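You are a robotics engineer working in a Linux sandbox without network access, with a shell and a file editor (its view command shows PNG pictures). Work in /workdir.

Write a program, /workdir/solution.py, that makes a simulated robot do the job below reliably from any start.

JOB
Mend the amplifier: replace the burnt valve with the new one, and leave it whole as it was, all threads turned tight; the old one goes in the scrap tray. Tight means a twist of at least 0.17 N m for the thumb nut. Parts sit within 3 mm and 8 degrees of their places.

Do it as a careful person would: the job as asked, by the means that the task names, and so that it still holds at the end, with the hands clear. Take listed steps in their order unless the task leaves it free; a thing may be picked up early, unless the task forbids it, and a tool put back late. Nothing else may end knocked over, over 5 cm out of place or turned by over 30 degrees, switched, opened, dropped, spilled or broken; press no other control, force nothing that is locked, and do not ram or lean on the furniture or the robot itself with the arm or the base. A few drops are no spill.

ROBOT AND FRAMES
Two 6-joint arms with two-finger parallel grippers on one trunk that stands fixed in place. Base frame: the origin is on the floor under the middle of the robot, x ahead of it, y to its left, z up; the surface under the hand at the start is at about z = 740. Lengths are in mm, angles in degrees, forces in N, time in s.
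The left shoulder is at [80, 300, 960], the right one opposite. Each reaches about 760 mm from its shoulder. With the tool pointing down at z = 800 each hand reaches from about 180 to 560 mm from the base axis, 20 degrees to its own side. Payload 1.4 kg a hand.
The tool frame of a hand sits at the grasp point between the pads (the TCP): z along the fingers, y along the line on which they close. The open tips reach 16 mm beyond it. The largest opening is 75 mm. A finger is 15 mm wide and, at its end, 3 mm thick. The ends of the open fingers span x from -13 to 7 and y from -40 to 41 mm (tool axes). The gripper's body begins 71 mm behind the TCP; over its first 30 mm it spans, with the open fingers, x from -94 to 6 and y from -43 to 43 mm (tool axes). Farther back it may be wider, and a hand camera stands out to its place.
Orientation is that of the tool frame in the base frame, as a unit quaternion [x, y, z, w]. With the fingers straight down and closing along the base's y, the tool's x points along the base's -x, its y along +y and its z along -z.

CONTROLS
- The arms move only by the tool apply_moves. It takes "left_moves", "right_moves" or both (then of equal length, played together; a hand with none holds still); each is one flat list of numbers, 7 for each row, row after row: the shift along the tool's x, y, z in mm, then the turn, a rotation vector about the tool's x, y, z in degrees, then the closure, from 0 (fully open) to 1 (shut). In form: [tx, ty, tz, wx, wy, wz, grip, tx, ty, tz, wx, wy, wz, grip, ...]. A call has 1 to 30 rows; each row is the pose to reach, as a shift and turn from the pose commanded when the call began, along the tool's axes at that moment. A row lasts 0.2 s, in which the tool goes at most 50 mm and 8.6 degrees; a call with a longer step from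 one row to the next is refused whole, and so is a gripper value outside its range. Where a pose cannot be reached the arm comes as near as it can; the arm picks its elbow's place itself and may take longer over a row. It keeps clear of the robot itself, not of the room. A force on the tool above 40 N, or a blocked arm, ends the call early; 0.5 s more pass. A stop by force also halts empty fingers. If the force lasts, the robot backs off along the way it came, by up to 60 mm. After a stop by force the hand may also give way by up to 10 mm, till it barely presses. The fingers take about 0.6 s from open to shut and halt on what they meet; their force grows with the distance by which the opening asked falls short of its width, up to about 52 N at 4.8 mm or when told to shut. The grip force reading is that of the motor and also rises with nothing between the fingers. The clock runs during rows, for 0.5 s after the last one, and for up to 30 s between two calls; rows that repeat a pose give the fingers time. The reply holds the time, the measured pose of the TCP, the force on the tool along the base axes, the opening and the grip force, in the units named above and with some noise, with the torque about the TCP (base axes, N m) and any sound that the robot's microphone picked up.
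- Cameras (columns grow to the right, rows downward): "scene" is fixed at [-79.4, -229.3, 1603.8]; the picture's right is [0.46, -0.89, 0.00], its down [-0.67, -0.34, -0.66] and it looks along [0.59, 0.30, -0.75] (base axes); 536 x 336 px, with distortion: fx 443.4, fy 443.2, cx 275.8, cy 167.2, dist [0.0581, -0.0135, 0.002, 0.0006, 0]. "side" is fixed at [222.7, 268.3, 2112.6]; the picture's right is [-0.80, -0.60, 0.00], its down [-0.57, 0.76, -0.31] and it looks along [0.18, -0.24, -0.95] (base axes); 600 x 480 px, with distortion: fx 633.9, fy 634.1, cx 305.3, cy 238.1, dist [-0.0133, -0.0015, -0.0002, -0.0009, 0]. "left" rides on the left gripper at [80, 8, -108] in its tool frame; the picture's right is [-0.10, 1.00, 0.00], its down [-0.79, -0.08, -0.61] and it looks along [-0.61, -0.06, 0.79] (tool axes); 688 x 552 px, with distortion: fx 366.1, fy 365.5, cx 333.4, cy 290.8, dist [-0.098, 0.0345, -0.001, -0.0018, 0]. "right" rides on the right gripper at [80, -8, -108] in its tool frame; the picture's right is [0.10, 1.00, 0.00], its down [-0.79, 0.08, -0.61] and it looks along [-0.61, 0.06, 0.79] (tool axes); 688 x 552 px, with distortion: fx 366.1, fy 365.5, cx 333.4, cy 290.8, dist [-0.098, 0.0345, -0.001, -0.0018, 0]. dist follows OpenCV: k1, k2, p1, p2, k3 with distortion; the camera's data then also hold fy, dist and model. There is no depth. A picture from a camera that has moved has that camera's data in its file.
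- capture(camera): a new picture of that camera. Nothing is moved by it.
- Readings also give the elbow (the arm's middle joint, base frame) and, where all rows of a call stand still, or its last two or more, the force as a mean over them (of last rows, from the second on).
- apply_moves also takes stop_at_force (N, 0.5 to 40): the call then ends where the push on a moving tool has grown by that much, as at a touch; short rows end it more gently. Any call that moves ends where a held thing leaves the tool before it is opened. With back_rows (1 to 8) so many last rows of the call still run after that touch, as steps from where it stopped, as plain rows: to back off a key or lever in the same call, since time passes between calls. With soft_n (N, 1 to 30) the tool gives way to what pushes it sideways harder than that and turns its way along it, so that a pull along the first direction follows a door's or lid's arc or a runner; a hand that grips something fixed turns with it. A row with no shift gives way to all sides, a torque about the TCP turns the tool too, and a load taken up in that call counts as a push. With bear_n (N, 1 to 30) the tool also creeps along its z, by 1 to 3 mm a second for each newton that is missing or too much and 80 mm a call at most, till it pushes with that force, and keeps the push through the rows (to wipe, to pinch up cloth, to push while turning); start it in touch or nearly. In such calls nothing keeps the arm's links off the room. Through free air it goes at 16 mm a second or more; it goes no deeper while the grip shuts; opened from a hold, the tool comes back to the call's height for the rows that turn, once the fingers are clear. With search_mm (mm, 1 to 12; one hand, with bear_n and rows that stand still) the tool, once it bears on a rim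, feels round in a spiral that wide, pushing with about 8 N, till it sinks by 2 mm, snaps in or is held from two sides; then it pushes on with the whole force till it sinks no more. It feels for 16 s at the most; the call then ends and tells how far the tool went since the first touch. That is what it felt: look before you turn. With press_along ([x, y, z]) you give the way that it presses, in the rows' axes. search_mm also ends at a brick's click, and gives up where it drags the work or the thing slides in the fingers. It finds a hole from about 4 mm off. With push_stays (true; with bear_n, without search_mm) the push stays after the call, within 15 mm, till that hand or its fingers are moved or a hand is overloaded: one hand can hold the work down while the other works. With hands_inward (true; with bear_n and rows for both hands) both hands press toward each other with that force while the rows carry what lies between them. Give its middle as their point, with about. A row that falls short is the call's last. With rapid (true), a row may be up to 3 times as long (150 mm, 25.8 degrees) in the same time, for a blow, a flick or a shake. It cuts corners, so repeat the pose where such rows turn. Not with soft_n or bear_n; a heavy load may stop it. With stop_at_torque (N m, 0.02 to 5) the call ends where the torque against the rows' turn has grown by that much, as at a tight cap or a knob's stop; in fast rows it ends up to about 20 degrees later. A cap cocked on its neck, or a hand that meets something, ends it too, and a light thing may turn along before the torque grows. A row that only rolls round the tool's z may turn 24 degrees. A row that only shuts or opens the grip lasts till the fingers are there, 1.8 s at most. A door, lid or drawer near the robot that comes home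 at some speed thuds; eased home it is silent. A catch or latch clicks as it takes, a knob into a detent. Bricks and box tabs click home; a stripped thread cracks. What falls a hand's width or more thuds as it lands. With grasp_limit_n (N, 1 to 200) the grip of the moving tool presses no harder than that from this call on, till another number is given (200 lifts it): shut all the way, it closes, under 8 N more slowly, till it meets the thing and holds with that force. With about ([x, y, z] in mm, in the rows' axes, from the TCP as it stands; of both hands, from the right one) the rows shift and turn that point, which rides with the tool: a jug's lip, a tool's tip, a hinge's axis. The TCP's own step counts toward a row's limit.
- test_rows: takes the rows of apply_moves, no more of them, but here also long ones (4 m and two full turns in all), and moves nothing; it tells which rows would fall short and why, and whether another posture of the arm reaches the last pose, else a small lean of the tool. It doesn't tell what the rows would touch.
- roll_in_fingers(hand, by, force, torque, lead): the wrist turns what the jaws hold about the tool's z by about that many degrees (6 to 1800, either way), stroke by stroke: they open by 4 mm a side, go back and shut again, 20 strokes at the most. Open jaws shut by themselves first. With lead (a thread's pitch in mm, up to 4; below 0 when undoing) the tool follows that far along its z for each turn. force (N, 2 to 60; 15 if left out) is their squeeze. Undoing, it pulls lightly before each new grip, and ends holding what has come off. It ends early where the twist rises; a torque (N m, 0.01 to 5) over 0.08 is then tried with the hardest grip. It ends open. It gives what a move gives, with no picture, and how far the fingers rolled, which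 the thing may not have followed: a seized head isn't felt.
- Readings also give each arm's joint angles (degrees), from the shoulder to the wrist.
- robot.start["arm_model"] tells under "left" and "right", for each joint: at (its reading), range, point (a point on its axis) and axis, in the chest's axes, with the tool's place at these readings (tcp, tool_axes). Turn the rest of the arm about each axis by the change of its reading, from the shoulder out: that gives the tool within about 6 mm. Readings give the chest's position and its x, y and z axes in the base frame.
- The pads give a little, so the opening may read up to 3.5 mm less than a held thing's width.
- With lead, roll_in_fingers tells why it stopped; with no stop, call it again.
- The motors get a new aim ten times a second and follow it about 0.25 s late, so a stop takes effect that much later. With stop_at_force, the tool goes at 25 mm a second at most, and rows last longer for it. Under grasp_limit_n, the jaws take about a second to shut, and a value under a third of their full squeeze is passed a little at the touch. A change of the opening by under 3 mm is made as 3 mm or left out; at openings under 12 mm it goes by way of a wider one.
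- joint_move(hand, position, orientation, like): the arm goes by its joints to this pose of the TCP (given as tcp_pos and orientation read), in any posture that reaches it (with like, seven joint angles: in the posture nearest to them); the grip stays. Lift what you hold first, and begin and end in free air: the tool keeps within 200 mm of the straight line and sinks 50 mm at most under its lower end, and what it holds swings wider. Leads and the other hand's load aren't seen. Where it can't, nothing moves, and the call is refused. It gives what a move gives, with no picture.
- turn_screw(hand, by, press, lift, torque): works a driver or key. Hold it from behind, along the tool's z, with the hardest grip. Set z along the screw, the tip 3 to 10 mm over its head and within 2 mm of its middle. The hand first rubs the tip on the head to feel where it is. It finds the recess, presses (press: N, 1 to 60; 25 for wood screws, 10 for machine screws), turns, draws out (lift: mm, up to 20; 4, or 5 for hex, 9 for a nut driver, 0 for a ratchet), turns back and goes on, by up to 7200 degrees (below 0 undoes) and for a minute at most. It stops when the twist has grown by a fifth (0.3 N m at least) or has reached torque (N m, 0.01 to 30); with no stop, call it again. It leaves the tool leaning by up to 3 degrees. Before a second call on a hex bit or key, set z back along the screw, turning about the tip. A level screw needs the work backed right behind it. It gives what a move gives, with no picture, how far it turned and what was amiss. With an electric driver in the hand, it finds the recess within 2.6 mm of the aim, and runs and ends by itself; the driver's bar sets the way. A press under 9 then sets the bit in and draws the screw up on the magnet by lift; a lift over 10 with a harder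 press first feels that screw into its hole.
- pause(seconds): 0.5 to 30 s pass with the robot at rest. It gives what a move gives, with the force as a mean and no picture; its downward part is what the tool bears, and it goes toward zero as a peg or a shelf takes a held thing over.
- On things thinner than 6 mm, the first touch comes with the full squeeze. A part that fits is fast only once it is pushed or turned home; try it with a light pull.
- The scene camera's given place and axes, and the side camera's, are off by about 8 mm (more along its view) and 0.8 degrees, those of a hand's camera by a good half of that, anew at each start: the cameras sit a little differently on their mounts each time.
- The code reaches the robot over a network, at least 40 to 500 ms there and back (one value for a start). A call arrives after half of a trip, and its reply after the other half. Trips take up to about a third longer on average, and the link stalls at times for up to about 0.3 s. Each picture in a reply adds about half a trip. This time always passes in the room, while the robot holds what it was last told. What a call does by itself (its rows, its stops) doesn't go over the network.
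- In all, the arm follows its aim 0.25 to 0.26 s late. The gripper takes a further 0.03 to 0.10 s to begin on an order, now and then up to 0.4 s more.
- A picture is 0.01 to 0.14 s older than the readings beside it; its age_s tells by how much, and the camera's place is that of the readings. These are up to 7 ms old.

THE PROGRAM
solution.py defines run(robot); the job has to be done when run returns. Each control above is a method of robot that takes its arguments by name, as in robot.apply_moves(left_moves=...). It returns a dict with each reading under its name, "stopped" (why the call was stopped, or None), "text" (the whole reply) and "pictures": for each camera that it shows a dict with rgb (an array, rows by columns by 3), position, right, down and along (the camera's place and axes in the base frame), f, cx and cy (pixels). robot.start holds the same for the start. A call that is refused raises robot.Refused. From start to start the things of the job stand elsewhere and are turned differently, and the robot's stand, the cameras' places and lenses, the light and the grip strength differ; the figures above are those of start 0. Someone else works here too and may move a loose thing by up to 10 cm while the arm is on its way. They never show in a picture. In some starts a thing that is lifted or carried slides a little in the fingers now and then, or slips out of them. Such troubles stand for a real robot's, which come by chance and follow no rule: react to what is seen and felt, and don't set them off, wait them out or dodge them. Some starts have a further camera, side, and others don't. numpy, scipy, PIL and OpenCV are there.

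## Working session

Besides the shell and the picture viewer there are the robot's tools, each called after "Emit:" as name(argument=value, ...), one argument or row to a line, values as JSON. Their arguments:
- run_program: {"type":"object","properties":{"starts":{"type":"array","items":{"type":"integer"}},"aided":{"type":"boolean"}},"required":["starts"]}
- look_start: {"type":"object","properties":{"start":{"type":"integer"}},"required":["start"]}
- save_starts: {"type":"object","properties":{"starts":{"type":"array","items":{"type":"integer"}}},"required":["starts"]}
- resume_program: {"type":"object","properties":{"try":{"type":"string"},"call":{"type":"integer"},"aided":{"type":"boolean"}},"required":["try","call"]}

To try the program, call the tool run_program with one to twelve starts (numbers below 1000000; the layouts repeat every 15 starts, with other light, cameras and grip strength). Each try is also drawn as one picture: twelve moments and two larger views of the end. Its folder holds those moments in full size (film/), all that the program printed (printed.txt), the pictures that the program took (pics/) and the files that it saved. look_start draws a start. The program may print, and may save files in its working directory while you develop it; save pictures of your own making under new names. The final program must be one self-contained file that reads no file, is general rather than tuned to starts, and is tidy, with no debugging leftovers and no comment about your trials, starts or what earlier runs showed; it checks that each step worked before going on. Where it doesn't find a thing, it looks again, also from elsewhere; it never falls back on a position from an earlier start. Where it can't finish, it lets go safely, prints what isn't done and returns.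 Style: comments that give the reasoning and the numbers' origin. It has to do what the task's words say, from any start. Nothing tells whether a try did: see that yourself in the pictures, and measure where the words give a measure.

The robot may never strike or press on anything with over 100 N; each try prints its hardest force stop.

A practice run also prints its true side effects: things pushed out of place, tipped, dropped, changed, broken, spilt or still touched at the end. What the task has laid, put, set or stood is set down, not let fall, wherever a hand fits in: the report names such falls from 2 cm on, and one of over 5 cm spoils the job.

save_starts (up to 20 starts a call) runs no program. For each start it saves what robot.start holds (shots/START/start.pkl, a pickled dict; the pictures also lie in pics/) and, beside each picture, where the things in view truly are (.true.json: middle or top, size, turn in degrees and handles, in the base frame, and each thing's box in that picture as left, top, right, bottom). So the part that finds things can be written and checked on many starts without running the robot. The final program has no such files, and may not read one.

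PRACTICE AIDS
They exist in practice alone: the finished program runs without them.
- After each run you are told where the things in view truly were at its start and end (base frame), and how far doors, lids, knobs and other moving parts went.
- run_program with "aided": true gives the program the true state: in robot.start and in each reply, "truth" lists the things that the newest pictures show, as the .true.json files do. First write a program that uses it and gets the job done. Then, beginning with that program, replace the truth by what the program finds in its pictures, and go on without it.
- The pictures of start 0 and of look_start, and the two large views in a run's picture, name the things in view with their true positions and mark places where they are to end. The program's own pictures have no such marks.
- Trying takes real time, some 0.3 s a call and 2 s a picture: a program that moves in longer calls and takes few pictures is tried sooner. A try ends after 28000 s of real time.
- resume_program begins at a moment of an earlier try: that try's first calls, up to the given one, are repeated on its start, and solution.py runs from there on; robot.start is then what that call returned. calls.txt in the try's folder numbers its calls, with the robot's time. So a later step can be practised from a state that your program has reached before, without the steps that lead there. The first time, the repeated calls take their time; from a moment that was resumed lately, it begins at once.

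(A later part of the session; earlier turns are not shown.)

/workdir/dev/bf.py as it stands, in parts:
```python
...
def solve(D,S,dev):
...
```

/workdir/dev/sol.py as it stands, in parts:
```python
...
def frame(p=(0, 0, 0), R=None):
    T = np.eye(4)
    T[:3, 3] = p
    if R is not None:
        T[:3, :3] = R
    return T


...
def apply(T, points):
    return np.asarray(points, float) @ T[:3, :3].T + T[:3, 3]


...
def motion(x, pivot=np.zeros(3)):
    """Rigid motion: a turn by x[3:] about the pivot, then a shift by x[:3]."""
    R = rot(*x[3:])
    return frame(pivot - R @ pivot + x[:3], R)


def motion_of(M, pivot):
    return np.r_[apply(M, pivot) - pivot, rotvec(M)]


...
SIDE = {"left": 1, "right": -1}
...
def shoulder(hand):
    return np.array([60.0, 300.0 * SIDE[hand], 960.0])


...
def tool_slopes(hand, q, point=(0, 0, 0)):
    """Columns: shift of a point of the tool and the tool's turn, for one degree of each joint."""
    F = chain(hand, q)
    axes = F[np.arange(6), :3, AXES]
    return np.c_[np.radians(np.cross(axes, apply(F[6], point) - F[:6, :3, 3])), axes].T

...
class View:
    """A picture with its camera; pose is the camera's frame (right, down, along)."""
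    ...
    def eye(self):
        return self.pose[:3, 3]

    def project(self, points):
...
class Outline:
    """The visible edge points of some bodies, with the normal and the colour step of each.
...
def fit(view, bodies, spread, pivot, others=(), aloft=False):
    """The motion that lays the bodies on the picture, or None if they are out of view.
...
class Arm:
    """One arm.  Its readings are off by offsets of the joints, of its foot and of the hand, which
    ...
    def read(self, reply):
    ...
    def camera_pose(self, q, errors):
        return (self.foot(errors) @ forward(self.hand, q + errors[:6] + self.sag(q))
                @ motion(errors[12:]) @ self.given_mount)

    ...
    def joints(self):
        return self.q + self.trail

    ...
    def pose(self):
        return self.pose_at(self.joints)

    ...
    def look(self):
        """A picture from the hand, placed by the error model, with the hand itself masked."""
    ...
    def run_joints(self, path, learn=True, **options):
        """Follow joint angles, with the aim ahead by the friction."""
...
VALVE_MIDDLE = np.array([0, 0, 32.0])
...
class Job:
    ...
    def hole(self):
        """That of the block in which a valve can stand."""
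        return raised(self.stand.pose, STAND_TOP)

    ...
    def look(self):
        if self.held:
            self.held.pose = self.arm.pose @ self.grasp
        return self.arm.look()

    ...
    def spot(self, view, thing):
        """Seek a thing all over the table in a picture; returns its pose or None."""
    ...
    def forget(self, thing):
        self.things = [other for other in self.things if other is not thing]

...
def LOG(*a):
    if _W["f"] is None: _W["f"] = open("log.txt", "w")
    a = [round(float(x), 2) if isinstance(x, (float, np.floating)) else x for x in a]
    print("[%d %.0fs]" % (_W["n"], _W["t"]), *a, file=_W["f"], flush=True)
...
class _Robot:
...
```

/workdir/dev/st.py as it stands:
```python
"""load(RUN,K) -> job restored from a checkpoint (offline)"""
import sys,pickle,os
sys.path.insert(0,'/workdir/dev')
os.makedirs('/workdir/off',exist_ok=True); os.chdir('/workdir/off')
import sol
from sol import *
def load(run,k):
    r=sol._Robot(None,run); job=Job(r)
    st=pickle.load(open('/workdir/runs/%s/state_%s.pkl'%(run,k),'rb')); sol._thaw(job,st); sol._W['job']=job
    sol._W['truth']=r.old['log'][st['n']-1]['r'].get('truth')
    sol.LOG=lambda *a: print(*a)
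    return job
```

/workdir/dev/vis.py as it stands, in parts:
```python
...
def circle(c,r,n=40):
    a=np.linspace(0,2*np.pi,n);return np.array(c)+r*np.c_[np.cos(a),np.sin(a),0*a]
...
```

```bash
cd /workdir/dev; cat > t.py <<'E'
from st import *
import glob
for d in sorted(glob.glob('/workdir/runs/032*')):
    L=pickle.load(open(d+'/log.pkl','rb')); r=sol._Robot.__new__(sol._Robot); r.start=L['start']
    arms={h:Arm(r,h) for h in SIDE}; out=[]
    for i,e in enumerate(L['log']):
        x=e['r']
        if 'left_tcp_pos' in x:
            for a in arms.values(): a.read(x)
        for h,p in x.get('pictures',{}).items():
            if h in SIDE:
                m=motion_of(View(p).pose@inv(arms[h].reading@arms[h].given_mount),np.array(p['position']))
                out.append((i+1,norm(m[:3]),norm(m[3:])))
    out=np.array(out); print(d[-10:],np.percentile(out[:,1],[50,90,100]),np.percentile(out[:,2],[50,90,100]),out[out[:,1]>0.8].round(1).tolist())
E
python3 t.py
```

```text
032_start0 [1.57 2.5  2.77] [0.16 0.22 0.24] [[7.0, 1.7, 0.1], [9.0, 1.7, 0.1], [11.0, 1.3, 0.1], [14.0, 1.8, 0.2], [17.0, 2.0, 0.2], [19.0, 1.3, 0.2], [21.0, 1.4, 0.2], [23.0, 2.1, 0.2], [26.0, 0.9, 0.1], [29.0, 1.2, 0.1], [31.0, 1.4, 0.1], [33.0, 2.1, 0.2], [35.0, 2.5, 0.2], [38.0, 1.3, 0.1], [45.0, 1.0, 0.2], [48.0, 2.3, 0.2], [56.0, 2.6, 0.2], [60.0, 1.5, 0.1], [66.0, 1.4, 0.1], [124.0, 1.6, 0.1], [182.0, 2.1, 0.2], [184.0, 1.4, 0.1], [193.0, 1.3, 0.1], [197.0, 1.4, 0.1], [255.0, 2.0, 0.2], [257.0, 1.4, 0.2], [264.0, 1.3, 0.2], [267.0, 1.5, 0.2], [270.0, 1.2, 0.1], [278.0, 1.3, 0.2], [285.0, 1.5, 0.1], [287.0, 2.8, 0.2], [291.0, 2.7, 0.1], [302.0, 2.3, 0.2], [306.0, 1.9, 0.2], [315.0, 2.5, 0.2], [316.0, 2.5, 0.2], [319.0, 2.2, 0.2], [321.0, 2.2, 0.2], [325.0, 1.7, 0.1], [343.0, 1.6, 0.2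]]
032_start1 [1.91 2.46 3.31] [0.18 0.32 0.62] [[7.0, 0.8, 0.1], [9.0, 1.9, 0.2], [11.0, 1.1, 0.2], [14.0, 1.3, 0.1], [17.0, 1.8, 0.2], [19.0, 1.7, 0.1], [21.0, 1.6, 0.3], [23.0, 2.2, 0.2], [25.0, 1.2, 0.1], [27.0, 1.4, 0.1], [29.0, 2.5, 0.2], [31.0, 1.9, 0.3], [34.0, 2.1, 0.3], [36.0, 2.4, 0.3], [39.0, 1.3, 0.3], [45.0, 1.3, 0.2], [48.0, 1.1, 0.2], [57.0, 1.8, 0.1], [60.0, 2.0, 0.3], [65.0, 2.5, 0.4], [95.0, 1.4, 0.1], [99.0, 1.8, 0.2], [167.0, 2.2, 0.2], [170.0, 1.3, 0.2], [179.0, 1.0, 0.3], [183.0, 1.1, 0.3], [253.0, 1.9, 0.3], [255.0, 1.3, 0.2], [265.0, 1.2, 0.2], [268.0, 2.6, 0.3], [271.0, 0.9, 0.1], [283.0, 2.4, 0.3], [285.0, 2.0, 0.3], [289.0, 2.3, 0.3], [295.0, 2.5, 0.3], [298.0, 2.1, 0.1], [308.0, 2.2, 0.3], [309.0, 2.2, 0.3], [314.0, 2.0, 0.1], [316.0, 2.2, 0.1], [318.0, 1.9, 0.1], [321.0, 1.9, 0.2], [324.0, 2.5, 0.6], [326.0, 2.0, 0.2], [333.0, 1.3, 0.1], [335.0, 2.3, 0.3], [337.0, 2.1, 0.3], [339.0, 2.1, 0.3], [343.0, 2.3, 0.2], [345.0, 2.5, 0.2], [347.0, 1.6, 0.2], [350.0, 3.3, 0.4], [352.0, 1.8, 0.2], [354.0, 1.2, 0.1], [357.0, 2.2, 0.1], [359.0, 2.5, 0.2], [362.0, 1.9, 0.1], [365.0, 2.1, 0.1], [367.0, 1.3, 0.1], [369.0, 1.4, 0.1], [371.0, 1.2, 0.1], [373.0, 1.9, 0.2], [375.0, 2.4, 0.2], [378.0, 1.7, 0.1], [380.0, 2.4, 0.2], [382.0, 1.4, 0.1], [387.0, 1.4, 0.1]]
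32_start11 [1.31 2.45 3.8 ] [0.11 0.21 0.56] [[7.0, 1.4, 0.1], [9.0, 1.6, 0.0], [11.0, 1.1, 0.1], [14.0, 1.6, 0.2], [17.0, 1.3, 0.1], [19.0, 1.0, 0.1], [23.0, 1.6, 0.1], [26.0, 1.2, 0.1], [30.0, 1.0, 0.1], [32.0, 1.6, 0.2], [37.0, 0.9, 0.1], [39.0, 1.4, 0.1], [48.0, 1.2, 0.1], [59.0, 0.8, 0.2], [62.0, 2.5, 0.2], [68.0, 2.2, 0.2], [72.0, 1.3, 0.1], [107.0, 1.5, 0.2], [111.0, 1.4, 0.1], [173.0, 2.0, 0.2], [175.0, 1.2, 0.3], [186.0, 1.3, 0.1], [190.0, 0.8, 0.1], [260.0, 2.5, 0.1], [262.0, 1.4, 0.0], [270.0, 1.3, 0.1], [273.0, 2.1, 0.0], [276.0, 1.3, 0.1], [285.0, 1.1, 0.1], [294.0, 1.1, 0.2], [296.0, 2.2, 0.1], [300.0, 2.3, 0.1], [306.0, 2.0, 0.2], [309.0, 3.0, 0.3], [317.0, 1.4, 0.0], [318.0, 1.4, 0.0], [323.0, 1.6, 0.1], [325.0, 1.4, 0.1], [327.0, 1.3, 0.0], [330.0, 1.1, 0.1], [333.0, 1.3, 0.2], [335.0, 2.2, 0.4], [339.0, 0.9, 0.1], [341.0, 1.6, 0.2], [346.0, 2.5, 0.1], [348.0, 3.4, 0.3], [350.0, 2.6, 0.1], [352.0, 2.4, 0.1], [357.0, 1.5, 0.1], [359.0, 1.1, 0.1], [362.0, 1.5, 0.1], [364.0, 1.4, 0.1], [366.0, 1.0, 0.1], [368.0, 0.9, 0.0], [370.0, 3.8, 0.4], [372.0, 1.3, 0.1], [379.0, 1.1, 0.2], [381.0, 0.9, 0.1], [383.0, 1.0, 0.6], [385.0, 1.9, 0.1], [390.0, 1.8, 0.1], [392.0, 1.8, 0.1], [394.0, 2.7, 0.1], [396.0, 3.5, 0.2], [398.0, 2.5, 0.1], [400.0, 2.5, 0.1], [402.0, 2.4, 0.2], [407.0, 0.8, 0.1], [409.0, 1.0, 0.0], [411.0, 1.5, 0.1], [414.0, 0.8, 0.1], [417.0, 1.1, 0.1], [419.0, 0.9, 0.1], [421.0, 1.9, 0.4], [423.0, 1.6, 0.1], [425.0, 1.3, 0.2], [428.0, 1.3, 0.1], [430.0, 1.2, 0.1], [432.0, 1.1, 0.1], [436.0, 1.3, 0.0], [438.0, 2.3, 0.1], [443.0, 1.9, 0.1], [445.0, 2.4, 0.2], [452.0, 1.0, 0.1], [454.0, 1.6, 0.2], [457.0, 0.9, 0.0], [459.0, 0.8, 0.0], [461.0, 1.2, 0.3], [467.0, 1.0, 0.2], [469.0, 1.9, 0.0]]
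032_start3 [0.66 1.07 1.83] [0.16 0.23 0.31] [[14.0, 1.3, 0.2], [18.0, 1.1, 0.2], [28.0, 0.9, 0.1], [40.0, 1.0, 0.1], [51.0, 1.1, 0.2], [64.0, 0.9, 0.1], [152.0, 0.9, 0.0], [155.0, 1.0, 0.1], [218.0, 0.9, 0.2], [240.0, 1.1, 0.1], [247.0, 1.1, 0.2], [254.0, 0.9, 0.1], [262.0, 1.0, 0.0], [273.0, 1.1, 0.1], [274.0, 1.1, 0.1], [284.0, 1.0, 0.1], [293.0, 1.3, 0.2], [309.0, 1.0, 0.2], [320.0, 1.8, 0.3], [330.0, 0.8, 0.2], [334.0, 1.0, 0.2], [337.0, 1.0, 0.1], [343.0, 0.8, 0.3], [348.0, 0.8, 0.1], [350.0, 1.1, 0.1], [358.0, 0.9, 0.1], [362.0, 0.9, 0.2], [374.0, 0.9, 0.1], [387.0, 1.2, 0.2], [408.0, 1.1, 0.2], [417.0, 1.1, 0.2]]
032_start7 [1.2  2.21 2.58] [0.11 0.18 0.51] [[7.0, 1.1, 0.1], [11.0, 1.5, 0.2], [14.0, 1.7, 0.1], [17.0, 2.0, 0.1], [20.0, 0.9, 0.1], [24.0, 2.2, 0.2], [27.0, 1.1, 0.2], [33.0, 2.0, 0.1], [35.0, 2.1, 0.1], [37.0, 2.2, 0.1], [39.0, 2.2, 0.1], [42.0, 2.6, 0.1], [48.0, 1.6, 0.1], [59.0, 0.8, 0.1], [62.0, 2.2, 0.1], [69.0, 2.0, 0.2], [73.0, 0.9, 0.1], [91.0, 0.9, 0.2], [95.0, 1.2, 0.1], [185.0, 2.2, 0.2], [187.0, 1.3, 0.1], [197.0, 1.7, 0.1], [201.0, 1.0, 0.1], [327.0, 2.0, 0.1], [330.0, 1.2, 0.3], [339.0, 1.2, 0.0], [342.0, 2.1, 0.1], [345.0, 1.2, 0.1], [357.0, 1.5, 0.1], [365.0, 1.1, 0.1], [367.0, 2.3, 0.1], [371.0, 1.1, 0.1], [378.0, 1.0, 0.1], [381.0, 2.0, 0.2], [393.0, 2.1, 0.2], [394.0, 2.1, 0.2], [399.0, 2.2, 0.1], [401.0, 2.2, 0.3], [405.0, 1.0, 0.1], [407.0, 1.2, 0.1], [410.0, 0.9, 0.1], [415.0, 1.0, 0.0], [417.0, 1.8, 0.2], [419.0, 2.0, 0.1], [421.0, 2.5, 0.2], [423.0, 2.0, 0.1], [425.0, 2.1, 0.1], [427.0, 2.1, 0.1], [429.0, 2.3, 0.1], [431.0, 2.4, 0.1], [434.0, 1.2, 0.5], [436.0, 1.0, 0.0], [441.0, 0.9, 0.1], [443.0, 1.2, 0.0], [445.0, 0.8, 0.1], [450.0, 1.2, 0.0], [454.0, 0.8, 0.1], [456.0, 1.2, 0.1], [458.0, 1.1, 0.2], [465.0, 1.2, 0.1], [467.0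, 1.3, 0.2]]
032_start8 [1.26 1.81 2.07] [0.18 0.29 0.51] [[7.0, 0.9, 0.1], [9.0, 1.3, 0.3], [11.0, 1.1, 0.2], [14.0, 1.6, 0.2], [17.0, 1.5, 0.2], [19.0, 1.7, 0.3], [23.0, 1.8, 0.2], [28.0, 1.0, 0.2], [32.0, 2.1, 0.2], [35.0, 1.4, 0.3], [37.0, 1.3, 0.2], [41.0, 1.0, 0.1], [50.0, 0.9, 0.2], [61.0, 1.1, 0.1], [64.0, 1.2, 0.2], [70.0, 1.1, 0.2], [74.0, 1.3, 0.2], [83.0, 1.1, 0.3], [87.0, 1.5, 0.2], [156.0, 1.6, 0.2], [158.0, 1.0, 0.3], [166.0, 1.1, 0.2], [170.0, 1.0, 0.2], [228.0, 1.7, 0.1], [230.0, 1.3, 0.2], [237.0, 1.2, 0.2], [240.0, 2.0, 0.1], [243.0, 0.9, 0.2], [252.0, 0.9, 0.1], [261.0, 2.0, 0.2], [265.0, 1.9, 0.2], [273.0, 1.8, 0.2], [276.0, 1.1, 0.3], [286.0, 1.4, 0.3], [287.0, 1.4, 0.3], [290.0, 1.8, 0.2], [294.0, 1.4, 0.2], [310.0, 1.3, 0.2], [314.0, 1.9, 0.2], [330.0, 1.6, 0.1], [334.0, 0.8, 0.3], [348.0, 1.8, 0.2], [365.0, 1.2, 0.2], [371.0, 0.8, 0.2], [373.0, 0.9, 0.2], [382.0, 1.0, 0.2], [385.0, 1.5, 0.1], [392.0, 1.3, 0.5], [405.0, 1.8, 0.2], [444.0, 1.6, 0.1], [486.0, 1.3, 0.1], [512.0, 1.9, 0.1]]
```

```bash
cd /workdir/dev; cat > t.py <<'E'
from st import *
import glob
for d in sorted(glob.glob('/workdir/runs/032*')):
    L=pickle.load(open(d+'/log.pkl','rb')); r=sol._Robot.__new__(sol._Robot); r.start=L['start']
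    arms={h:Arm(r,h) for h in SIDE}; A=[];b=[];idx=[]
    for i,e in enumerate(L['log']):
        x=e['r']
        if 'left_tcp_pos' in x:
            for a in arms.values(): a.read(x)
        for h,p in x.get('pictures',{}).items():
            if h in SIDE:
                a=arms[h]; C=a.reading@a.given_mount; c=C[:3,3]
                m=motion_of(View(p).pose@inv(C),c)
                J=tool_slopes(h,a.q,a.given_mount[:3,3])
                M=np.transpose([motion_of(C@motion(0.01*d)@inv(C),c) for d in np.eye(6)])/0.01
                B=np.transpose([motion_of(motion(0.01*d,shoulder(h)),c) for d in np.eye(6)])/0.01
                A.append(np.c_[J,M,B]);b.append(m);idx.append(i+1)
    A=np.array(A);b=np.array(b);w=np.array([1,1,1,4,4,4.])
    for name,cols in (('joints',range(6)),('mount',range(6,12)),('mount+base',range(6,18)),('all',range(18))):
        cols=list(cols);X=(A[:,:,cols]*w[:,None]).reshape(-1,len(cols));y=(b*w).ravel()
        x=np.linalg.solve(X.T@X+1e-3*np.eye(len(cols)),X.T@y);res=b-A[:,:,cols]@x
        print(d[-10:],name,np.median(np.abs(res),0),x if name=='mount+base' else '')
E
python3 t.py
```

```text
032_start0 joints [0.8  0.54 0.3  0.08 0.06 0.1 ] 
032_start0 mount [0.36 0.93 0.18 0.04 0.05 0.04] 
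032_start0 mount+base [0.1  0.12 0.12 0.03 0.04 0.04] [-1.35 -0.33  0.07 -0.11  0.03 -0.01  0.17  1.15  0.53  0.01  0.05  0.02]
032_start0 all [0.1  0.11 0.11 0.03 0.04 0.05] 
032_start1 joints [1.07 0.48 0.29 0.12 0.06 0.13] 
032_start1 mount [0.22 1.05 0.12 0.1  0.09 0.04] 
032_start1 mount+base [0.15 0.15 0.16 0.04 0.04 0.04] [ 1.57  0.39 -0.02  0.13  0.05  0.06  0.03 -1.03 -0.12 -0.06 -0.08 -0.03]
032_start1 all [0.17 0.13 0.14 0.03 0.04 0.04] 
32_start11 joints [0.36 0.84 0.44 0.04 0.05 0.05] 
32_start11 mount [0.96 0.22 0.26 0.05 0.04 0.05] 
32_start11 mount+base [0.15 0.14 0.15 0.05 0.04 0.05] [ 0.3   0.81  1.08 -0.04 -0.03 -0.   -1.18 -0.33  0.34  0.02  0.02  0.02]
32_start11 all [0.16 0.15 0.17 0.05 0.03 0.04] 
032_start3 joints [0.2  0.19 0.14 0.07 0.07 0.05] 
032_start3 mount [0.27 0.22 0.16 0.04 0.05 0.04] 
032_start3 mount+base [0.16 0.14 0.15 0.04 0.04 0.04] [ 0.51 -0.14  0.37 -0.12 -0.03  0.02 -0.44 -0.56  0.68 -0.02  0.02  0.01]
032_start3 all [0.14 0.12 0.13 0.04 0.04 0.04] 
032_start7 joints [0.56 0.85 0.44 0.04 0.04 0.05] 
032_start7 mount [1.   0.38 0.26 0.04 0.04 0.04] 
032_start7 mount+base [0.17 0.14 0.14 0.04 0.04 0.04] [ 0.1  -0.88 -0.66  0.    0.07 -0.04  0.89 -0.22  0.28  0.    0.01 -0.03]
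032_start7 all [0.17 0.14 0.14 0.04 0.04 0.04] 
032_start8 joints [0.44 0.87 0.25 0.05 0.06 0.06] 
032_start8 mount [0.56 0.28 0.19 0.09 0.05 0.05] 
032_start8 mount+base [0.12 0.15 0.17 0.04 0.03 0.04] [ 0.71 -0.74 -0.79  0.05 -0.07  0.1   0.87 -0.53  0.11  0.08  0.03  0.02]
032_start8 all [0.12 0.14 0.15 0.04 0.04 0.04] 
```

```bash
cd /workdir/dev; cat > t.py <<'E'
from st import *
job=load('032_start11','c31'); arm=job.arm
L=job.robot.old['log']
class R: 
    def capture(s,camera): return L[31]['r']
arm.robot=R(); v=arm.look()
g=View(L[31]['r']['pictures']['right']).pose
print(motion_of(v.pose@inv(g),g[:3,3]), arm.errors, arm.q)
print(job.new.pose[:3,3], apply(job.new.pose,VALVE_MIDDLE))
_fit=sol.fit
def f(view,bodies,spread,pivot,*a,**k):
    r=_fit(view,bodies,spread,pivot,*a,**k); print(apply(bodies[0].pose,VALVE_MIDDLE),r and (round(r.quality,2),motion_of(r.motion,pivot))); return r
sol.fit=f
job.forget(job.new); job.spot(v,job.new)
E
python3 t.py
```

```text
[-8.19 -1.47 -2.74 -2.55  5.89 -0.13] [-0.    0.12 -0.07  6.2   1.05  0.57  0.   -0.   -7.12 -0.4  -0.6  -0.   -3.51  3.24  2.32  0.17  0.04  0.01] [ 26.63  66.11 -55.22  55.37  11.13  62.09]
[528.93  30.35 756.08] [515.57  59.41 755.3 ]
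[532.5  67.5 755.3] (0.32, array([ 2.95,  0.07,  0.01,  0.  , -0.  , -0.72]))
[532.5  67.5 755.3] (0.29, array([ 3.95,  0.19,  0.04, -0.01, -0.  ,  4.98]))
[532.5  67.5 755.3] (0.3, array([ 2.01, -0.15, -0.04,  0.01,  0.  , -6.28]))
[527.5  77.5 755.3] (0.24, array([ 0.79,  8.23,  0.2 ,  0.  ,  0.  , -4.75]))
[532.5  67.5 755.3] (0.28, array([ 4.95,  0.23,  0.13, -0.01, -0.01, 10.73]))
[527.5  87.5 755.3] (0.25, array([ 0.15, -2.28, -0.06,  0.  ,  0.  ,  0.73]))
[527.5  87.5 755.3] (0.22, array([-0.61, -2.83, -0.09, -0.  , -0.  ,  6.01]))
[527.5  77.5 755.3] (0.12, array([ 0.49,  8.85,  0.24,  0.01,  0.  , -5.61]))
  spot new valve (array([-261.81,  -69.85]), -112, np.float64(0.32))
```

```bash
cd /workdir/dev; cat > t.py <<'E'
from st import *
ims=[]
for c in (29,31,36):
    job=load('032_start11','c%d'%c); arm=job.arm
    L=job.robot.old['log']
    class R: 
        def capture(s,camera): return L[c]['r']
    arm.robot=R(); v=arm.look()
    if c==29: job=load('032_start11','c31')
    im=v.rgb[...,::-1].copy()
    for p in v.project(Outline(v,job.things).points): cv2.circle(im,tuple(np.int32(p)),1,(0,255,0),-1)
    ims.append(im)
cv2.imwrite('/workdir/v/a.png',np.hstack(ims))
E
python3 t.py
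```

```text
Traceback (most recent call last):
  File "/workdir/dev/t.py", line 11, in <module>
    for p in v.project(Outline(v,job.things).points): cv2.circle(im,tuple(np.int32(p)),1,(0,255,0),-1)
                       ~~~~~~~^^^^^^^^^^^^^^
  File "/workdir/dev/sol.py", line 352, in __init__
    found = [body.edges(view.eye) for body in bodies]
             ~~~~~~~~~~^^^^^^^^^^
  File "/workdir/dev/sol.py", line 314, in edges
    solid, points, directions, radius = zip(*parts)
    ^^^^^^^^^^^^^^^^^^^^^^^^^^^^^^^^^
ValueError: not enough values to unpack (expected 4, got 0)
```

View /workdir/v/a.png

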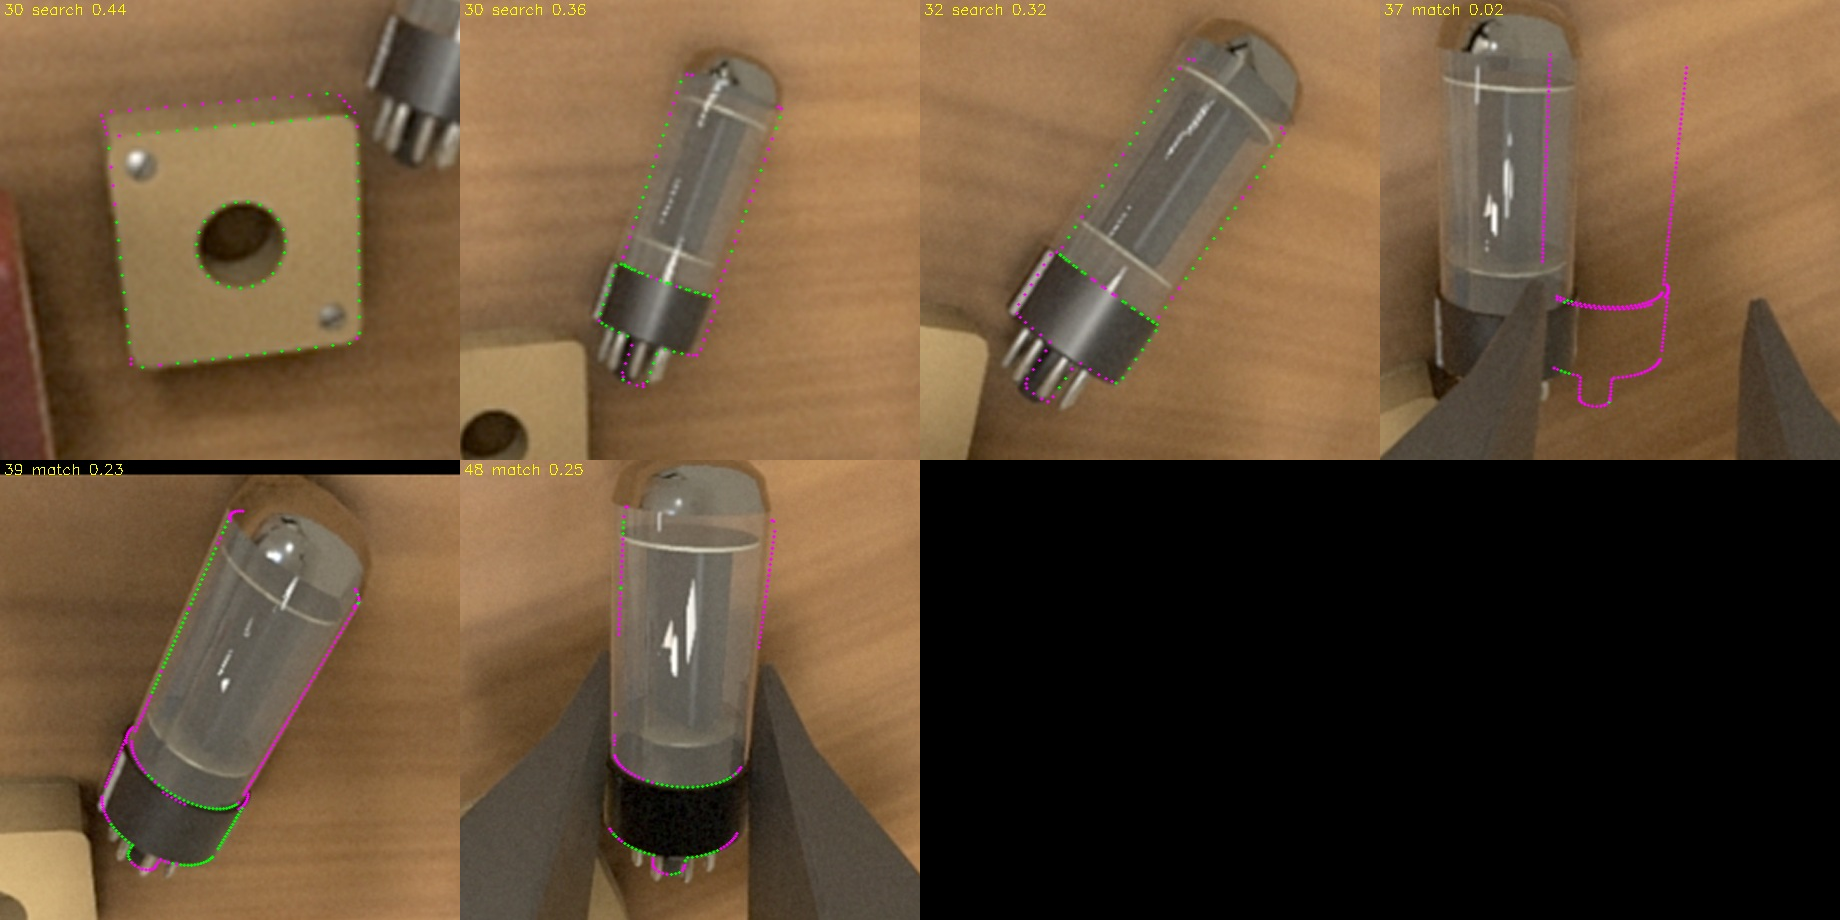

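```bash
cd /workdir/dev; sed -i 's/Outline(v,job.things)/Outline(v,[t for t in job.things if t.name!="tray"])/' t.py; python3 t.py
```

```text
(no output)
```

View /workdir/v/a.png

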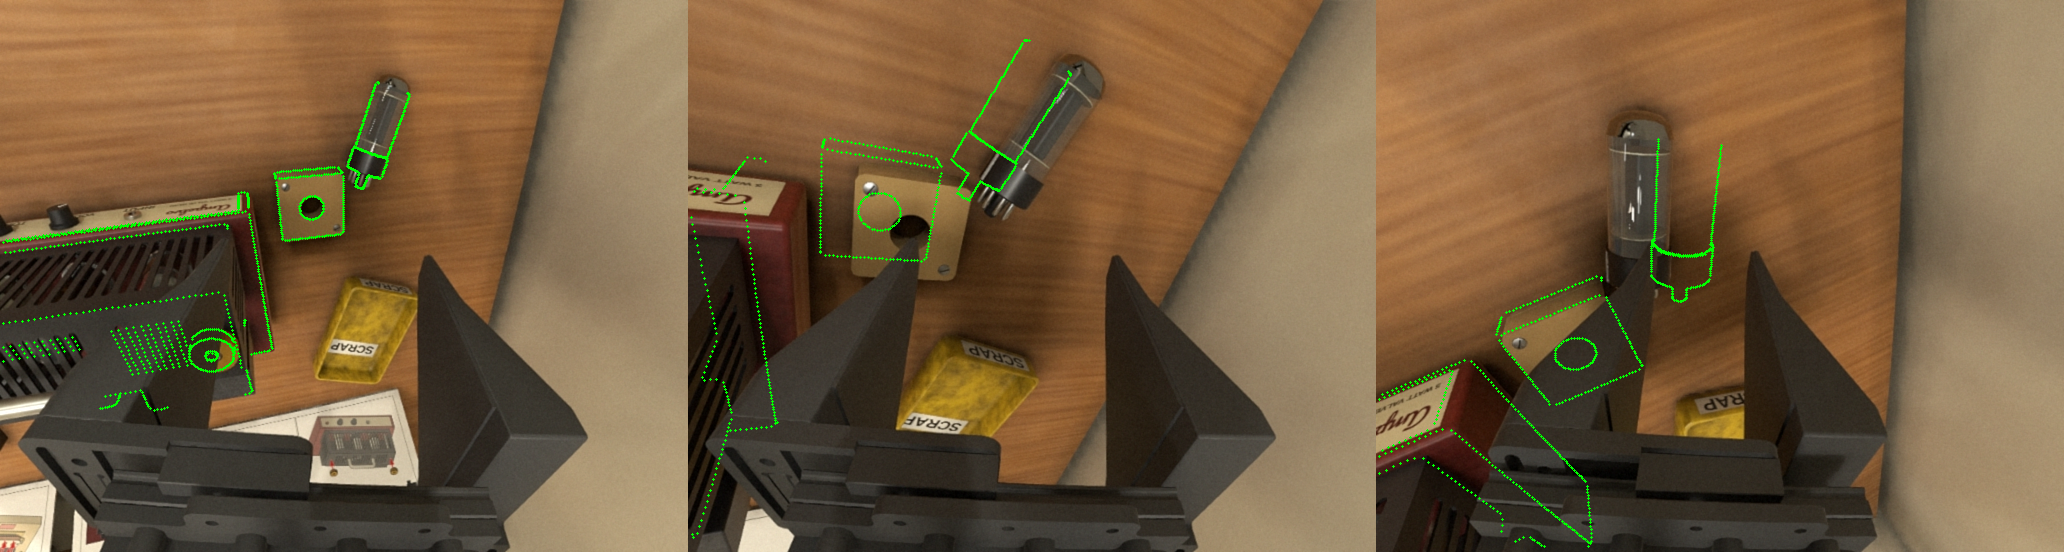

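```bash
cd /workdir/dev; cat > t.py <<'E'
from st import *
job=load('032_start11','c31'); arm=job.arm
L=job.robot.old['log']
class R: 
    def capture(s,camera): return L[31]['r']
arm.robot=R(); v=arm.look()
c=v.eye.copy()
for j in range(6):
  for d in (-6,-4,4,6):
    q=arm.joints.copy(); q[j]+=d; v.pose=arm.camera_pose(q,arm.errors)
    f=fit(v,[job.stand,job.chassis,job.new,job.cage],[3,3,3,1,1,1],v.eye)
    if f.quality>0.2:
        P=inv(f.motion)@v.pose; J=tool_slopes('right',arm.q,arm.mount[:3,3])
        m=motion_of(P@inv(arm.camera_pose(arm.joints,arm.errors)),c)
        print(j,d,round(f.quality,2),m,np.linalg.solve(J,m))
for i in (26,28,30,32,35,37): r=L[i]['r']; print(i+1,r.get('right_joint angles'),r.get('right_contact_force'),r.get('right_wrist_torque'))
print(np.reshape(L[30]['kw']['right_moves'],(-1,7)))
E
python3 t.py; grep -e ' cal ' -e '  x ' ../runs/032_start11/log.txt | sed 's/np.float64//g; s/array//g; s/  */ /g'| cut -c1-200 | tail -8
```

```text
2 4 0.29 [-6.78 -2.48 -9.11 -1.41  2.39  0.05] [ 0.11 -0.78  3.63 -0.07 -0.2  -0.02]
2 6 0.28 [-7.39 -2.02 -9.72 -1.56  2.17  0.04] [ 0.21 -1.19  4.45 -0.62 -0.46 -0.01]
3 4 0.25 [-5.35 -2.44 -6.46 -1.15  2.9  -0.37] [-0.03 -0.06  1.85  1.24  0.11  0.42]
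3 6 0.25 [-4.75 -2.2  -6.1  -1.21  3.1  -0.41] [-0.05  0.57  0.57  2.1   0.14  0.46]
4 -4 0.25 [-5.93  0.22 -6.59 -1.82  2.57 -0.65] [ 0.31  0.02  1.39  1.57 -0.82  0.69]
4 4 0.21 [-4.28 -7.5  -2.18  0.2   3.69  0.13] [-0.7  -0.02  1.51  1.73  2.01 -0.02]
5 -6 0.26 [-12.76  -9.75 -10.     0.4    0.67   1.07] [-0.31 -7.87 17.97 -9.49  1.15 -1.02]
5 -4 0.27 [-10.77  -7.5   -9.09  -0.14   1.32   0.68] [-0.2  -5.55 13.18 -6.27  0.79 -0.63]
27 [18.3, 23.3, 0.0, 67.7, 75.5, 95.8, 76.5] [-3.2, -1.1, -2.1] [-0.07, -0.05, 0.01]
29 [28.4, 45.5, 0.0, 48.7, 68.4, 82.9, 80.6] [-7.7, -4.8, -2.4] [-0.1, 0.0, 0.01]
31 [26.6, 66.1, 0.0, 34.8, 55.4, 78.9, 62.1] [-9.1, -4.0, -1.0] [-0.02, -0.05, -0.08]
33 [37.5, 43.6, 0.0, 57.4, 79.1, 81.0, 51.5] [6.4, 4.9, 1.5] [0.02, 0.0, -0.08]
36 [31.4, 62.8, 0.0, 50.2, 41.1, 84.6, 97.1] [-8.9, -5.6, 0.4] [-0.06, 0.06, 0.05]
38 [38.9, 66.8, 0.0, 33.6, 54.3, 110.3, 78.6] [-3.8, -4.8, -0.3] [0.11, 0.02, -0.04]
[[-11.51  11.14  34.2   -1.83   0.63  -5.68   0.  ]
 [-23.67  18.59  69.46  -3.73   1.05 -11.39   0.  ]
 [-36.26  22.33 105.41  -5.69   1.24 -17.14   0.  ]
 [-38.13  22.59 114.07  -6.11   1.31 -18.45   0.  ]
 [-38.13  22.59 114.07  -6.11   1.31 -18.45   0.  ]
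 [-38.13  22.59 114.07  -6.11   1.31 -18.45   0.  ]]
[21 51s] cal [ 1. 30. -25. 81. 20. -17.] (0.48, 271, ([-0.02, -0.26, 0.2 , -0.25, -0.23, -0.2 ]))
[21 51s] x [ -0. 0.16 0.18 5.92 1.12 0.6 0. -0. -5.49 -0.44 -0.63 -0. -3.38 3.25 2.9 0.21 0.06 0.01 6.54 -22.14 -0.17] [0.24 0.43 0.3 0.13 0.06 0.06]
[23 56s] cal [ -16. -14. 31. 61. 39. -111.] (0.48, 345, ([-0.12, 0.27, 0.47, 0.19, 0.27, 0.3 ]))
[23 56s] x [ -0. 0.1 0.2 5.94 1.08 0.6 0. -0. -5.71 -0.41 -0.6 -0. -3.42 3.25 2.74 0.2 0.06 0.01 6.83 -22.11 -0.17] [0.23 0.4 0.34 0.12 0.07 0.07]
[26 62s] cal [ 56. 1. 28. 34. -42. 16.] (0.56, 401, ([ 0.77, 0.7 , -0.51, -0.08, 0.25, -0.31]))
[26 62s] x [ -0. 0.13 -0.05 6.19 1.05 0.57 0. -0. -7.01 -0.38 -0.59 -0. -3.52 3.29 2.33 0.19 0.06 0.01 6.99 -22.05 -0.15] [0.2 0.43 0.38 0.12 0.06 0.07]
[28 66s] cal [ 18. 23. -22. 75. -6. 76.] (0.57, 536, ([-0.11, -0.06, 0.02, -0.4 , -0.17, 0.28]))
[28 66s] x [ -0. 0.12 -0.07 6.2 1.05 0.57 0. -0. -7.12 -0.4 -0.6 -0. -3.51 3.24 2.32 0.17 0.04 0.01 6.98 -22.03 -0.13] [0.19 0.41 0.36 0.12 0.06 0.07]
```

```bash
cd /workdir/dev; cat > t.py <<'E'
from st import *
job=load('032_start11','c31'); arm=job.arm
L=job.robot.old['log']
class R: 
    def capture(s,camera): return L[31]['r']
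arm.robot=R(); v=arm.look()
c=v.eye.copy(); P0=v.pose.copy()
q=arm.joints.copy(); q[2]+=4; v.pose=arm.camera_pose(q,arm.errors)
for it in range(4):
    f=fit(v,[job.stand,job.chassis,job.new,job.cage],[3,3,3,1,1,1],job.stand.pose[:3,3]+(0,0,760))
    v.pose=inv(f.motion)@v.pose; J=tool_slopes('right',arm.q,arm.mount[:3,3])
    m=motion_of(v.pose@inv(P0),c)
    print(round(f.quality,2),m,np.linalg.solve(J,m))
im=v.rgb[...,::-1].copy()
for p in v.project(Outline(v,[t for t in job.things if t.name!='tray']).points): cv2.circle(im,tuple(np.int32(p)),1,(0,255,0),-1)
cv2.imwrite('/workdir/v/a.png',im)
print({k:v for k,v in L[31]['r']['pictures']['right'].items() if k!='rgb'})
print(L[30]['r']['text'])
print(motion_of(View(L[31]['r']['pictures']['right']).pose@inv(arm.reading@arm.given_mount),c))
print(arm.q, arm.sent, arm.aim)
E
python3 t.py; grep -n -A3 -B3 '^ *31' ../runs/032_start11/calls.txt | cut -c1-150 | head -9
```

```text
0.28 [-5.32 -1.9  -8.34 -1.46  2.84 -0.17] [ 0.06  0.44  1.15  1.56 -0.13  0.21]
0.28 [-5.89 -2.07 -8.   -1.39  2.68 -0.2 ] [ 0.07 -0.17  2.25  0.89 -0.15  0.23]
0.29 [-8.17 -0.67 -9.91 -1.9   1.91 -0.17] [ 0.41 -1.61  5.13 -1.   -1.    0.19]
0.29 [ -8.41  -0.15 -10.12  -2.06   1.82  -0.21] [ 0.48 -1.66  5.2  -1.03 -1.21  0.22]
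{'position': array([452.6,  25.6, 950.8]), 'right': array([0.4 , 0.81, 0.43]), 'down': array([ 0.53, -0.59,  0.61]), 'along': array([ 0.74, -0.02, -0.67]), 'f': 366.1, 'cx': 333.4, 'cy': 290.8, 'fy': 365.5, 'dist': array([-0.1 ,  0.03, -0.  , -0.  ,  0.  ]), 'model': 'radial', 'age_s': 0.039}
time: 72.9
left_tcp_pos: [306.6, 297.2, 989.3]
left_orientation: [0.011, 1.0, -0.005, 0.009]
left_contact_force: [2.1, 0.3, -0.1]
left_mean force: [0.9, 0.04, -0.5]
left_wrist_torque: [-0.01, -0.01, -0.02]
left_opening: 75.0
left_grasp_force: 0.1
left_joint angles: [0.4, 3.0, 0.0, 99.1, 76.7, 89.4, -0.9]
left_elbow: [94.0, 300.1, 1224.0]
right_tcp_pos: [553.3, 25.9, 861.0]
right_orientation: [0.277, 0.934, 0.211, 0.079]
right_contact_force: [-9.1, -4.0, -1.0]
right_mean force: [-9.89, -4.26, -1.06]
right_wrist_torque: [-0.02, -0.05, -0.08]
right_opening: 75.0
right_grasp_force: 0.0
right_joint angles: [26.6, 66.1, 0.0, 34.8, 55.4, 78.9, 62.1]
right_elbow: [294.2, -183.0, 1066.9]
right joints allow a turn about the tool's z of: [50.0, -10.0]
chest position: [0.1, -0.2, 959.9]
chest axes: [[1.0, 0.0, 0.0], [0.0, 1.0, 0.0], [0.0, 0.0, 1.0]]
[-0.6  -0.87 -1.17 -0.14  0.16 -0.09]
[ 26.63  66.11 -55.22  55.37  11.13  62.09] [ 26.51  67.39 -56.17  55.66  12.09  61.58] [ 26.51  67.39 -56.17  55.66  12.09  61.58]
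28-28 66.4 s capture
29-29 69.2 s apply_moves
30-30 69.5 s capture
31:31 72.9 s apply_moves
32-32 73.2 s capture
33-33 76.6 s apply_moves
34-34 76.9 s capture
--
307-307 749.7 s apply_moves
```

View /workdir/v/a.png

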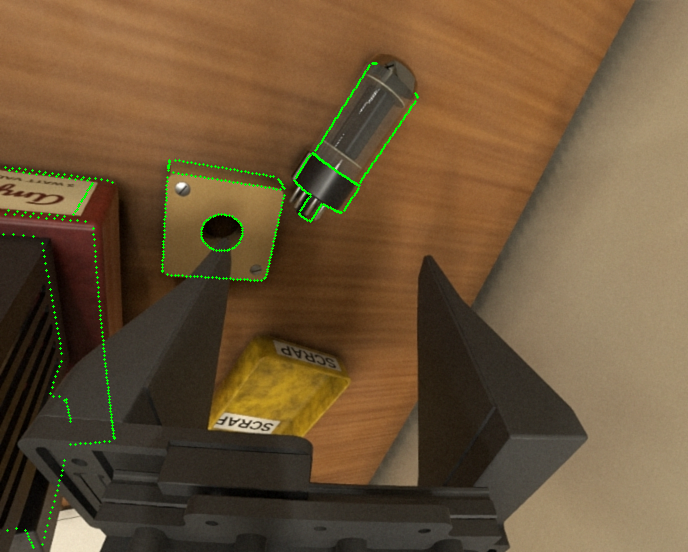

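```bash
cd /workdir/dev; cat > t.py <<'E'
from st import *
job=load('032_start11','c31'); arm=job.arm
L=job.robot.old['log']
class R: 
    def capture(s,camera): return L[31]['r']
arm.robot=R(); v=arm.look()
c=v.eye.copy(); P0=v.pose.copy();J=tool_slopes('right',arm.q,arm.mount[:3,3])
rng=np.random.default_rng(0);res=[]
B=[job.stand,job.chassis,job.new,job.cage]
for k in range(60):
    v.pose=motion(rng.normal(size=6)*[10,10,10,1,1,1],c+[85,27,-190])@motion(np.array([-6,-2,-8,-1.4,2.7,0]),c)@P0
    # keep the stand where it is seen
    for it in range(2):
        f=fit(v,B,[5,5,5,2,2,2],np.array([530,20,760.]))
        v.pose=inv(f.motion)@v.pose
    m=motion_of(v.pose@inv(P0),c); res.append((f.support,f.quality,m,np.linalg.solve(J,m),v.pose.copy()))
res.sort(key=lambda r:-r[0])
for r in res[:4]: print(*r[:4])
v.pose=res[0][4]
im=v.rgb[...,::-1].copy()
for p in v.project(Outline(v,[t for t in job.things if t.name!='tray']).points): cv2.circle(im,tuple(np.int32(p)),1,(0,255,0),-1)
cv2.imwrite('/workdir/v/a.png',im)
E
python3 t.py
```

```text
162.50154561214595 0.2896640741749482 [ -8.11   0.55 -10.16  -2.25   1.89  -0.28] [ 0.55 -1.2   4.25 -0.41 -1.39  0.3 ]
158.41256311333584 0.28389348228196387 [-7.   -2.46 -8.84 -1.41  2.35  0.04] [ 0.13 -0.94  3.87 -0.19 -0.22 -0.01]
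158.40609889888105 0.2838818976682456 [-6.92 -2.19 -8.84 -1.49  2.37  0.02] [ 0.15 -0.79  3.54  0.03 -0.3   0.01]
158.11090297313737 0.2833528727117157 [-6.92 -1.99 -8.88 -1.55  2.37  0.01] [ 0.18 -0.71  3.37  0.14 -0.36  0.02]
```

```bash
cd /workdir; cat > dev/exp.py <<'E'

def _exp(self):
    arm=self.arm
    def shot(tag):
        v=self.look(); P=v.pose.copy()
        s=self.stand
        best=None
        for d in (0,2,4):
            q=arm.joints.copy(); q[2]+=d; v.pose=arm.camera_pose(q,arm.errors)
            f=fit(v,[s,self.new],[5,5,1,0.1,0.1,1],self.hole[:3,3])
            if f and (best is None or f.quality>best[0]): best=(f.quality,d,motion_of(f.motion,self.hole[:3,3]))
        LOG(tag,arm.q,best)
    shot("first"); arm.read(self.robot.pause(seconds=2)); shot("paused")
    q0=arm.q.copy()
    for d in ((0,0,3,0,0,0),(0,-3,6,0,0,0),(0,-6,10,0,0,0),(0,0,0,0,0,0),(0,0,0,-5,0,0),(0,0,0,0,0,0)):
        arm.run_joints([q0+d]); shot(str(d))
Job.stand_valve=_exp
E
EXP=1 python3 build.py 032_start11 c31 4
```

```text
resume 032_start11 call 31
```

Emit:
resume_program(
  try="032_start11",
  call=31,
  aided=true,
)

```text
start 11: the program ran to its end; ended at 89 s after 15 calls; force stops 0; side effects: none; picture: runs/033_start11/film.png
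truly, at the start (base frame, mm): valve cage middle [425.0, -170.0, 860.0], turned -135.0 degrees; preamp valve middle [467.0, -128.0, 821.0], turned -135.0 degrees; new valve middle [537.0, 53.0, 755.0], turned 32.0 degrees; rectifier valve middle [383.0, -213.0, 826.0], turned -135.0 degrees; thumb nut middle [496.0, -99.0, 897.0], turned -135.0 degrees; thumb nut middle [354.0, -242.0, 897.0], turned -135.0 degrees; burnt valve middle [425.0, -170.0, 831.0], turned -135.0 degrees; amp scrap top [684.0, -104.0, 744.0], turned -156.0 degrees; amplifier chassis middle [448.0, -193.0, 822.0], turned -135.0 degrees; amplifier tone knob middle [352.0, -180.0, 775.0], turned to -135.0 degrees (shut -135.0, open 135.0); red bar magnet middle [319.0, -401.0, 752.0], turned -135.0 degrees; blue bar magnet middle [349.0, -431.0, 752.0], turned -135.0 degrees; brass base plate middle [270.0, -352.0, 760.0], turned -135.0 degrees; amplifier volume knob middle [386.0, -146.0, 775.0], turned to -135.0 degrees (shut -135.0, open 135.0); bass pickup cover middle [395.0, -482.0, 750.0], turned -135.0 degrees; cream bobbin middle [163.0, -441.0, 746.0], turned -135.0 degrees
truly, at the end (base frame, mm): valve cage middle [425.0, -170.0, 860.0], turned -135.0 degrees; preamp valve middle [467.0, -128.0, 821.0], turned -135.0 degrees; new valve middle [537.0, 53.0, 755.0], turned 32.0 degrees; rectifier valve middle [383.0, -213.0, 826.0], turned -135.0 degrees; thumb nut middle [496.0, -99.0, 897.0], turned -135.0 degrees; thumb nut middle [354.0, -242.0, 897.0], turned -135.0 degrees; burnt valve middle [425.0, -170.0, 831.0], turned -135.0 degrees; amp scrap top [684.0, -104.0, 744.0], turned -156.0 degrees; scrap tray middle [684.0, -104.0, 753.0], turned -156.0 degrees; amplifier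 chassis middle [448.0, -193.0, 822.0], turned -135.0 degrees; amplifier volume knob middle [386.0, -146.0, 775.0], turned to -135.0 degrees (shut -135.0, open 135.0); amplifier tone knob middle [352.0, -180.0, 775.0], turned to -135.0 degrees (shut -135.0, open 135.0); leaflet middle [731.0, -369.0, 873.0], turned -133.0 degrees
truly, parts that move: amplifier tone knob turns from -135 (shut) to 135 (open) degrees: -135 at the start, -135 to -135 on the way, -135 at the end; amplifier volume knob turns from -135 (shut) to 135 (open) degrees: -135 at the start, -135 to -135 on the way, -135 at the end
The amplifier is mended.
```

```bash
cd /workdir; sed 's/np.float64//g; s/array//g; s/  */ /g' runs/033_start11/log.txt | cut -c1-200
```

```text
[31 0s] STEP 3 standing the new valve call 31 real 0.05
[32 0s] first [ 26.63 66.11 -55.22 55.37 11.13 62.09] (0.3029323766646999, 2, ([ 1.84, 0.66, -1.46, -0. , 0. , -0.15]))
[34 76s] paused [ 26.58 66.12 -55.46 55.33 11.19 62. ] (0.2928282780939049, 0, ([ 8.22, 3.61, 1.5 , -0. , -0.01, 0.14]))
[36 78s] (0, 0, 3, 0, 0, 0) [ 26.34 67.63 -52.88 56.32 11.21 62.03] (0.24795219865845117, 0, ([ 9.22, 3.49, 1.16, 0.01, -0. , -0.33]))
[38 80s] (0, -3, 6, 0, 0, 0) [ 26.63 62.97 -48.41 54.7 11.17 62. ] (0.2755134870559225, 0, ([ 5.02, 1.74, 1.45, -0. , -0.01, 0.17]))
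[40 83s] (0, -6, 10, 0, 0, 0) [ 26.76 61.19 -44.63 53.78 11.18 62. ] (0.2595014466549548, 0, ([ 3.6 , 1.26, 1.52, -0. , -0.01, 0.29]))
[42 85s] (0, 0, 0, 0, 0, 0) [ 26.65 66.41 -55.81 56.18 11.17 61.99] (0.26795555223910816, 4, ([-0.3 , 0.16, -1.74, -0.01, 0. , -0.21]))
[44 87s] (0, 0, 0, -5, 0, 0) [ 26.54 66.67 -54.74 50.07 11. 62.01] (0.2942042493963613, 2, ([-2.88, -0.8 , -3.4 , -0. , 0. , 0.56]))
[46 89s] (0, 0, 0, 0, 0, 0) [ 26.47 65.7 -54.49 54.52 11.29 62.02] (0.29468558028597325, 0, ([ 8.06, 4.14, 2.05, 0. , -0.01, -0.12]))
[46 89s] real time 9.7
```

```bash
cd /workdir/dev; cat > t.py <<'E'
from st import *
L=pickle.load(open('/workdir/runs/033_start11/log.pkl','rb'))['log']
job=load('032_start11','c31'); arm=job.arm
S=job.stand; S0=S.pose.copy(); N0=job.new.pose.copy()
for i in range(31,46):
    r=L[i]['r']
    if 'pictures' not in r or not r['pictures']: arm.read(r); continue
    class R: 
        def capture(s,camera): return r
    arm.robot=R(); v=arm.look(); best=None
    for k in range(0,25,6):
        S.pose=frame((k*.93,k*.37,0))@S0; job.new.pose=frame((k*.93,k*.37,0))@N0
        for it in range(2):
            f=fit(v,[S,job.new],[4,4,4,0.1,0.1,1],apply(S.pose,(0,0,760)))
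            S.pose=f.motion@S.pose; job.new.pose=f.motion@job.new.pose
        if best is None or f.quality>best[0]: best=f.quality,motion_of(S.pose@inv(S0),apply(S0,(0,0,760)))
    g=View(r['pictures']['right']).pose
    print(i+1,arm.q,round(best[0],2),best[1],arm.reply['right_contact_force'],arm.pose[:3,3])
E
python3 t.py
```

```text
32 [ 26.63  66.11 -55.22  55.37  11.13  62.09] 0.31 [11.27  5.56  7.5   0.   -0.   -0.55] [-9.1, -4.0, -1.0] [529.31  17.06 849.04]
34 [ 26.58  66.12 -55.46  55.33  11.19  62.  ] 0.35 [ 7.87  3.8   2.83  0.   -0.   -0.26] [-10.1, -3.8, 0.2] [530.36  17.25 850.33]
36 [ 26.34  67.63 -52.88  56.32  11.21  62.03] 0.31 [ 7.55  3.15  4.15  0.01  0.01 -0.56] [3.8, 3.9, 0.3] [517.46   7.92 822.83]
38 [ 26.63  62.97 -48.41  54.7   11.17  62.  ] 0.32 [ 4.54  1.71  2.56 -0.01 -0.01  0.12] [7.8, 4.0, 0.0] [515.03   6.95 843.05]
40 [ 26.76  61.19 -44.63  53.78  11.18  62.  ] 0.31 [ 2.61  1.43  3.75  0.   -0.   -0.41] [11.6, 6.5, -1.4] [507.17   3.86 840.87]
42 [ 26.65  66.41 -55.81  56.18  11.17  61.99] 0.3 [17.83  9.66 17.05  0.01 -0.   -0.99] [-8.2, -3.9, -0.6] [529.35  15.06 848.85]
44 [ 26.54  66.67 -54.74  50.07  11.    62.01] 0.33 [ 6.5   3.93  5.2  -0.01 -0.    0.1 ] [11.1, 6.7, -0.9] [546.4   23.25 846.59]
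46 [ 26.47  65.7  -54.49  54.52  11.29  62.02] 0.33 [ 7.66  4.22  3.28  0.01 -0.   -0.27] [-2.5, -1.1, -2.0] [531.78  16.51 849.3 ]
```

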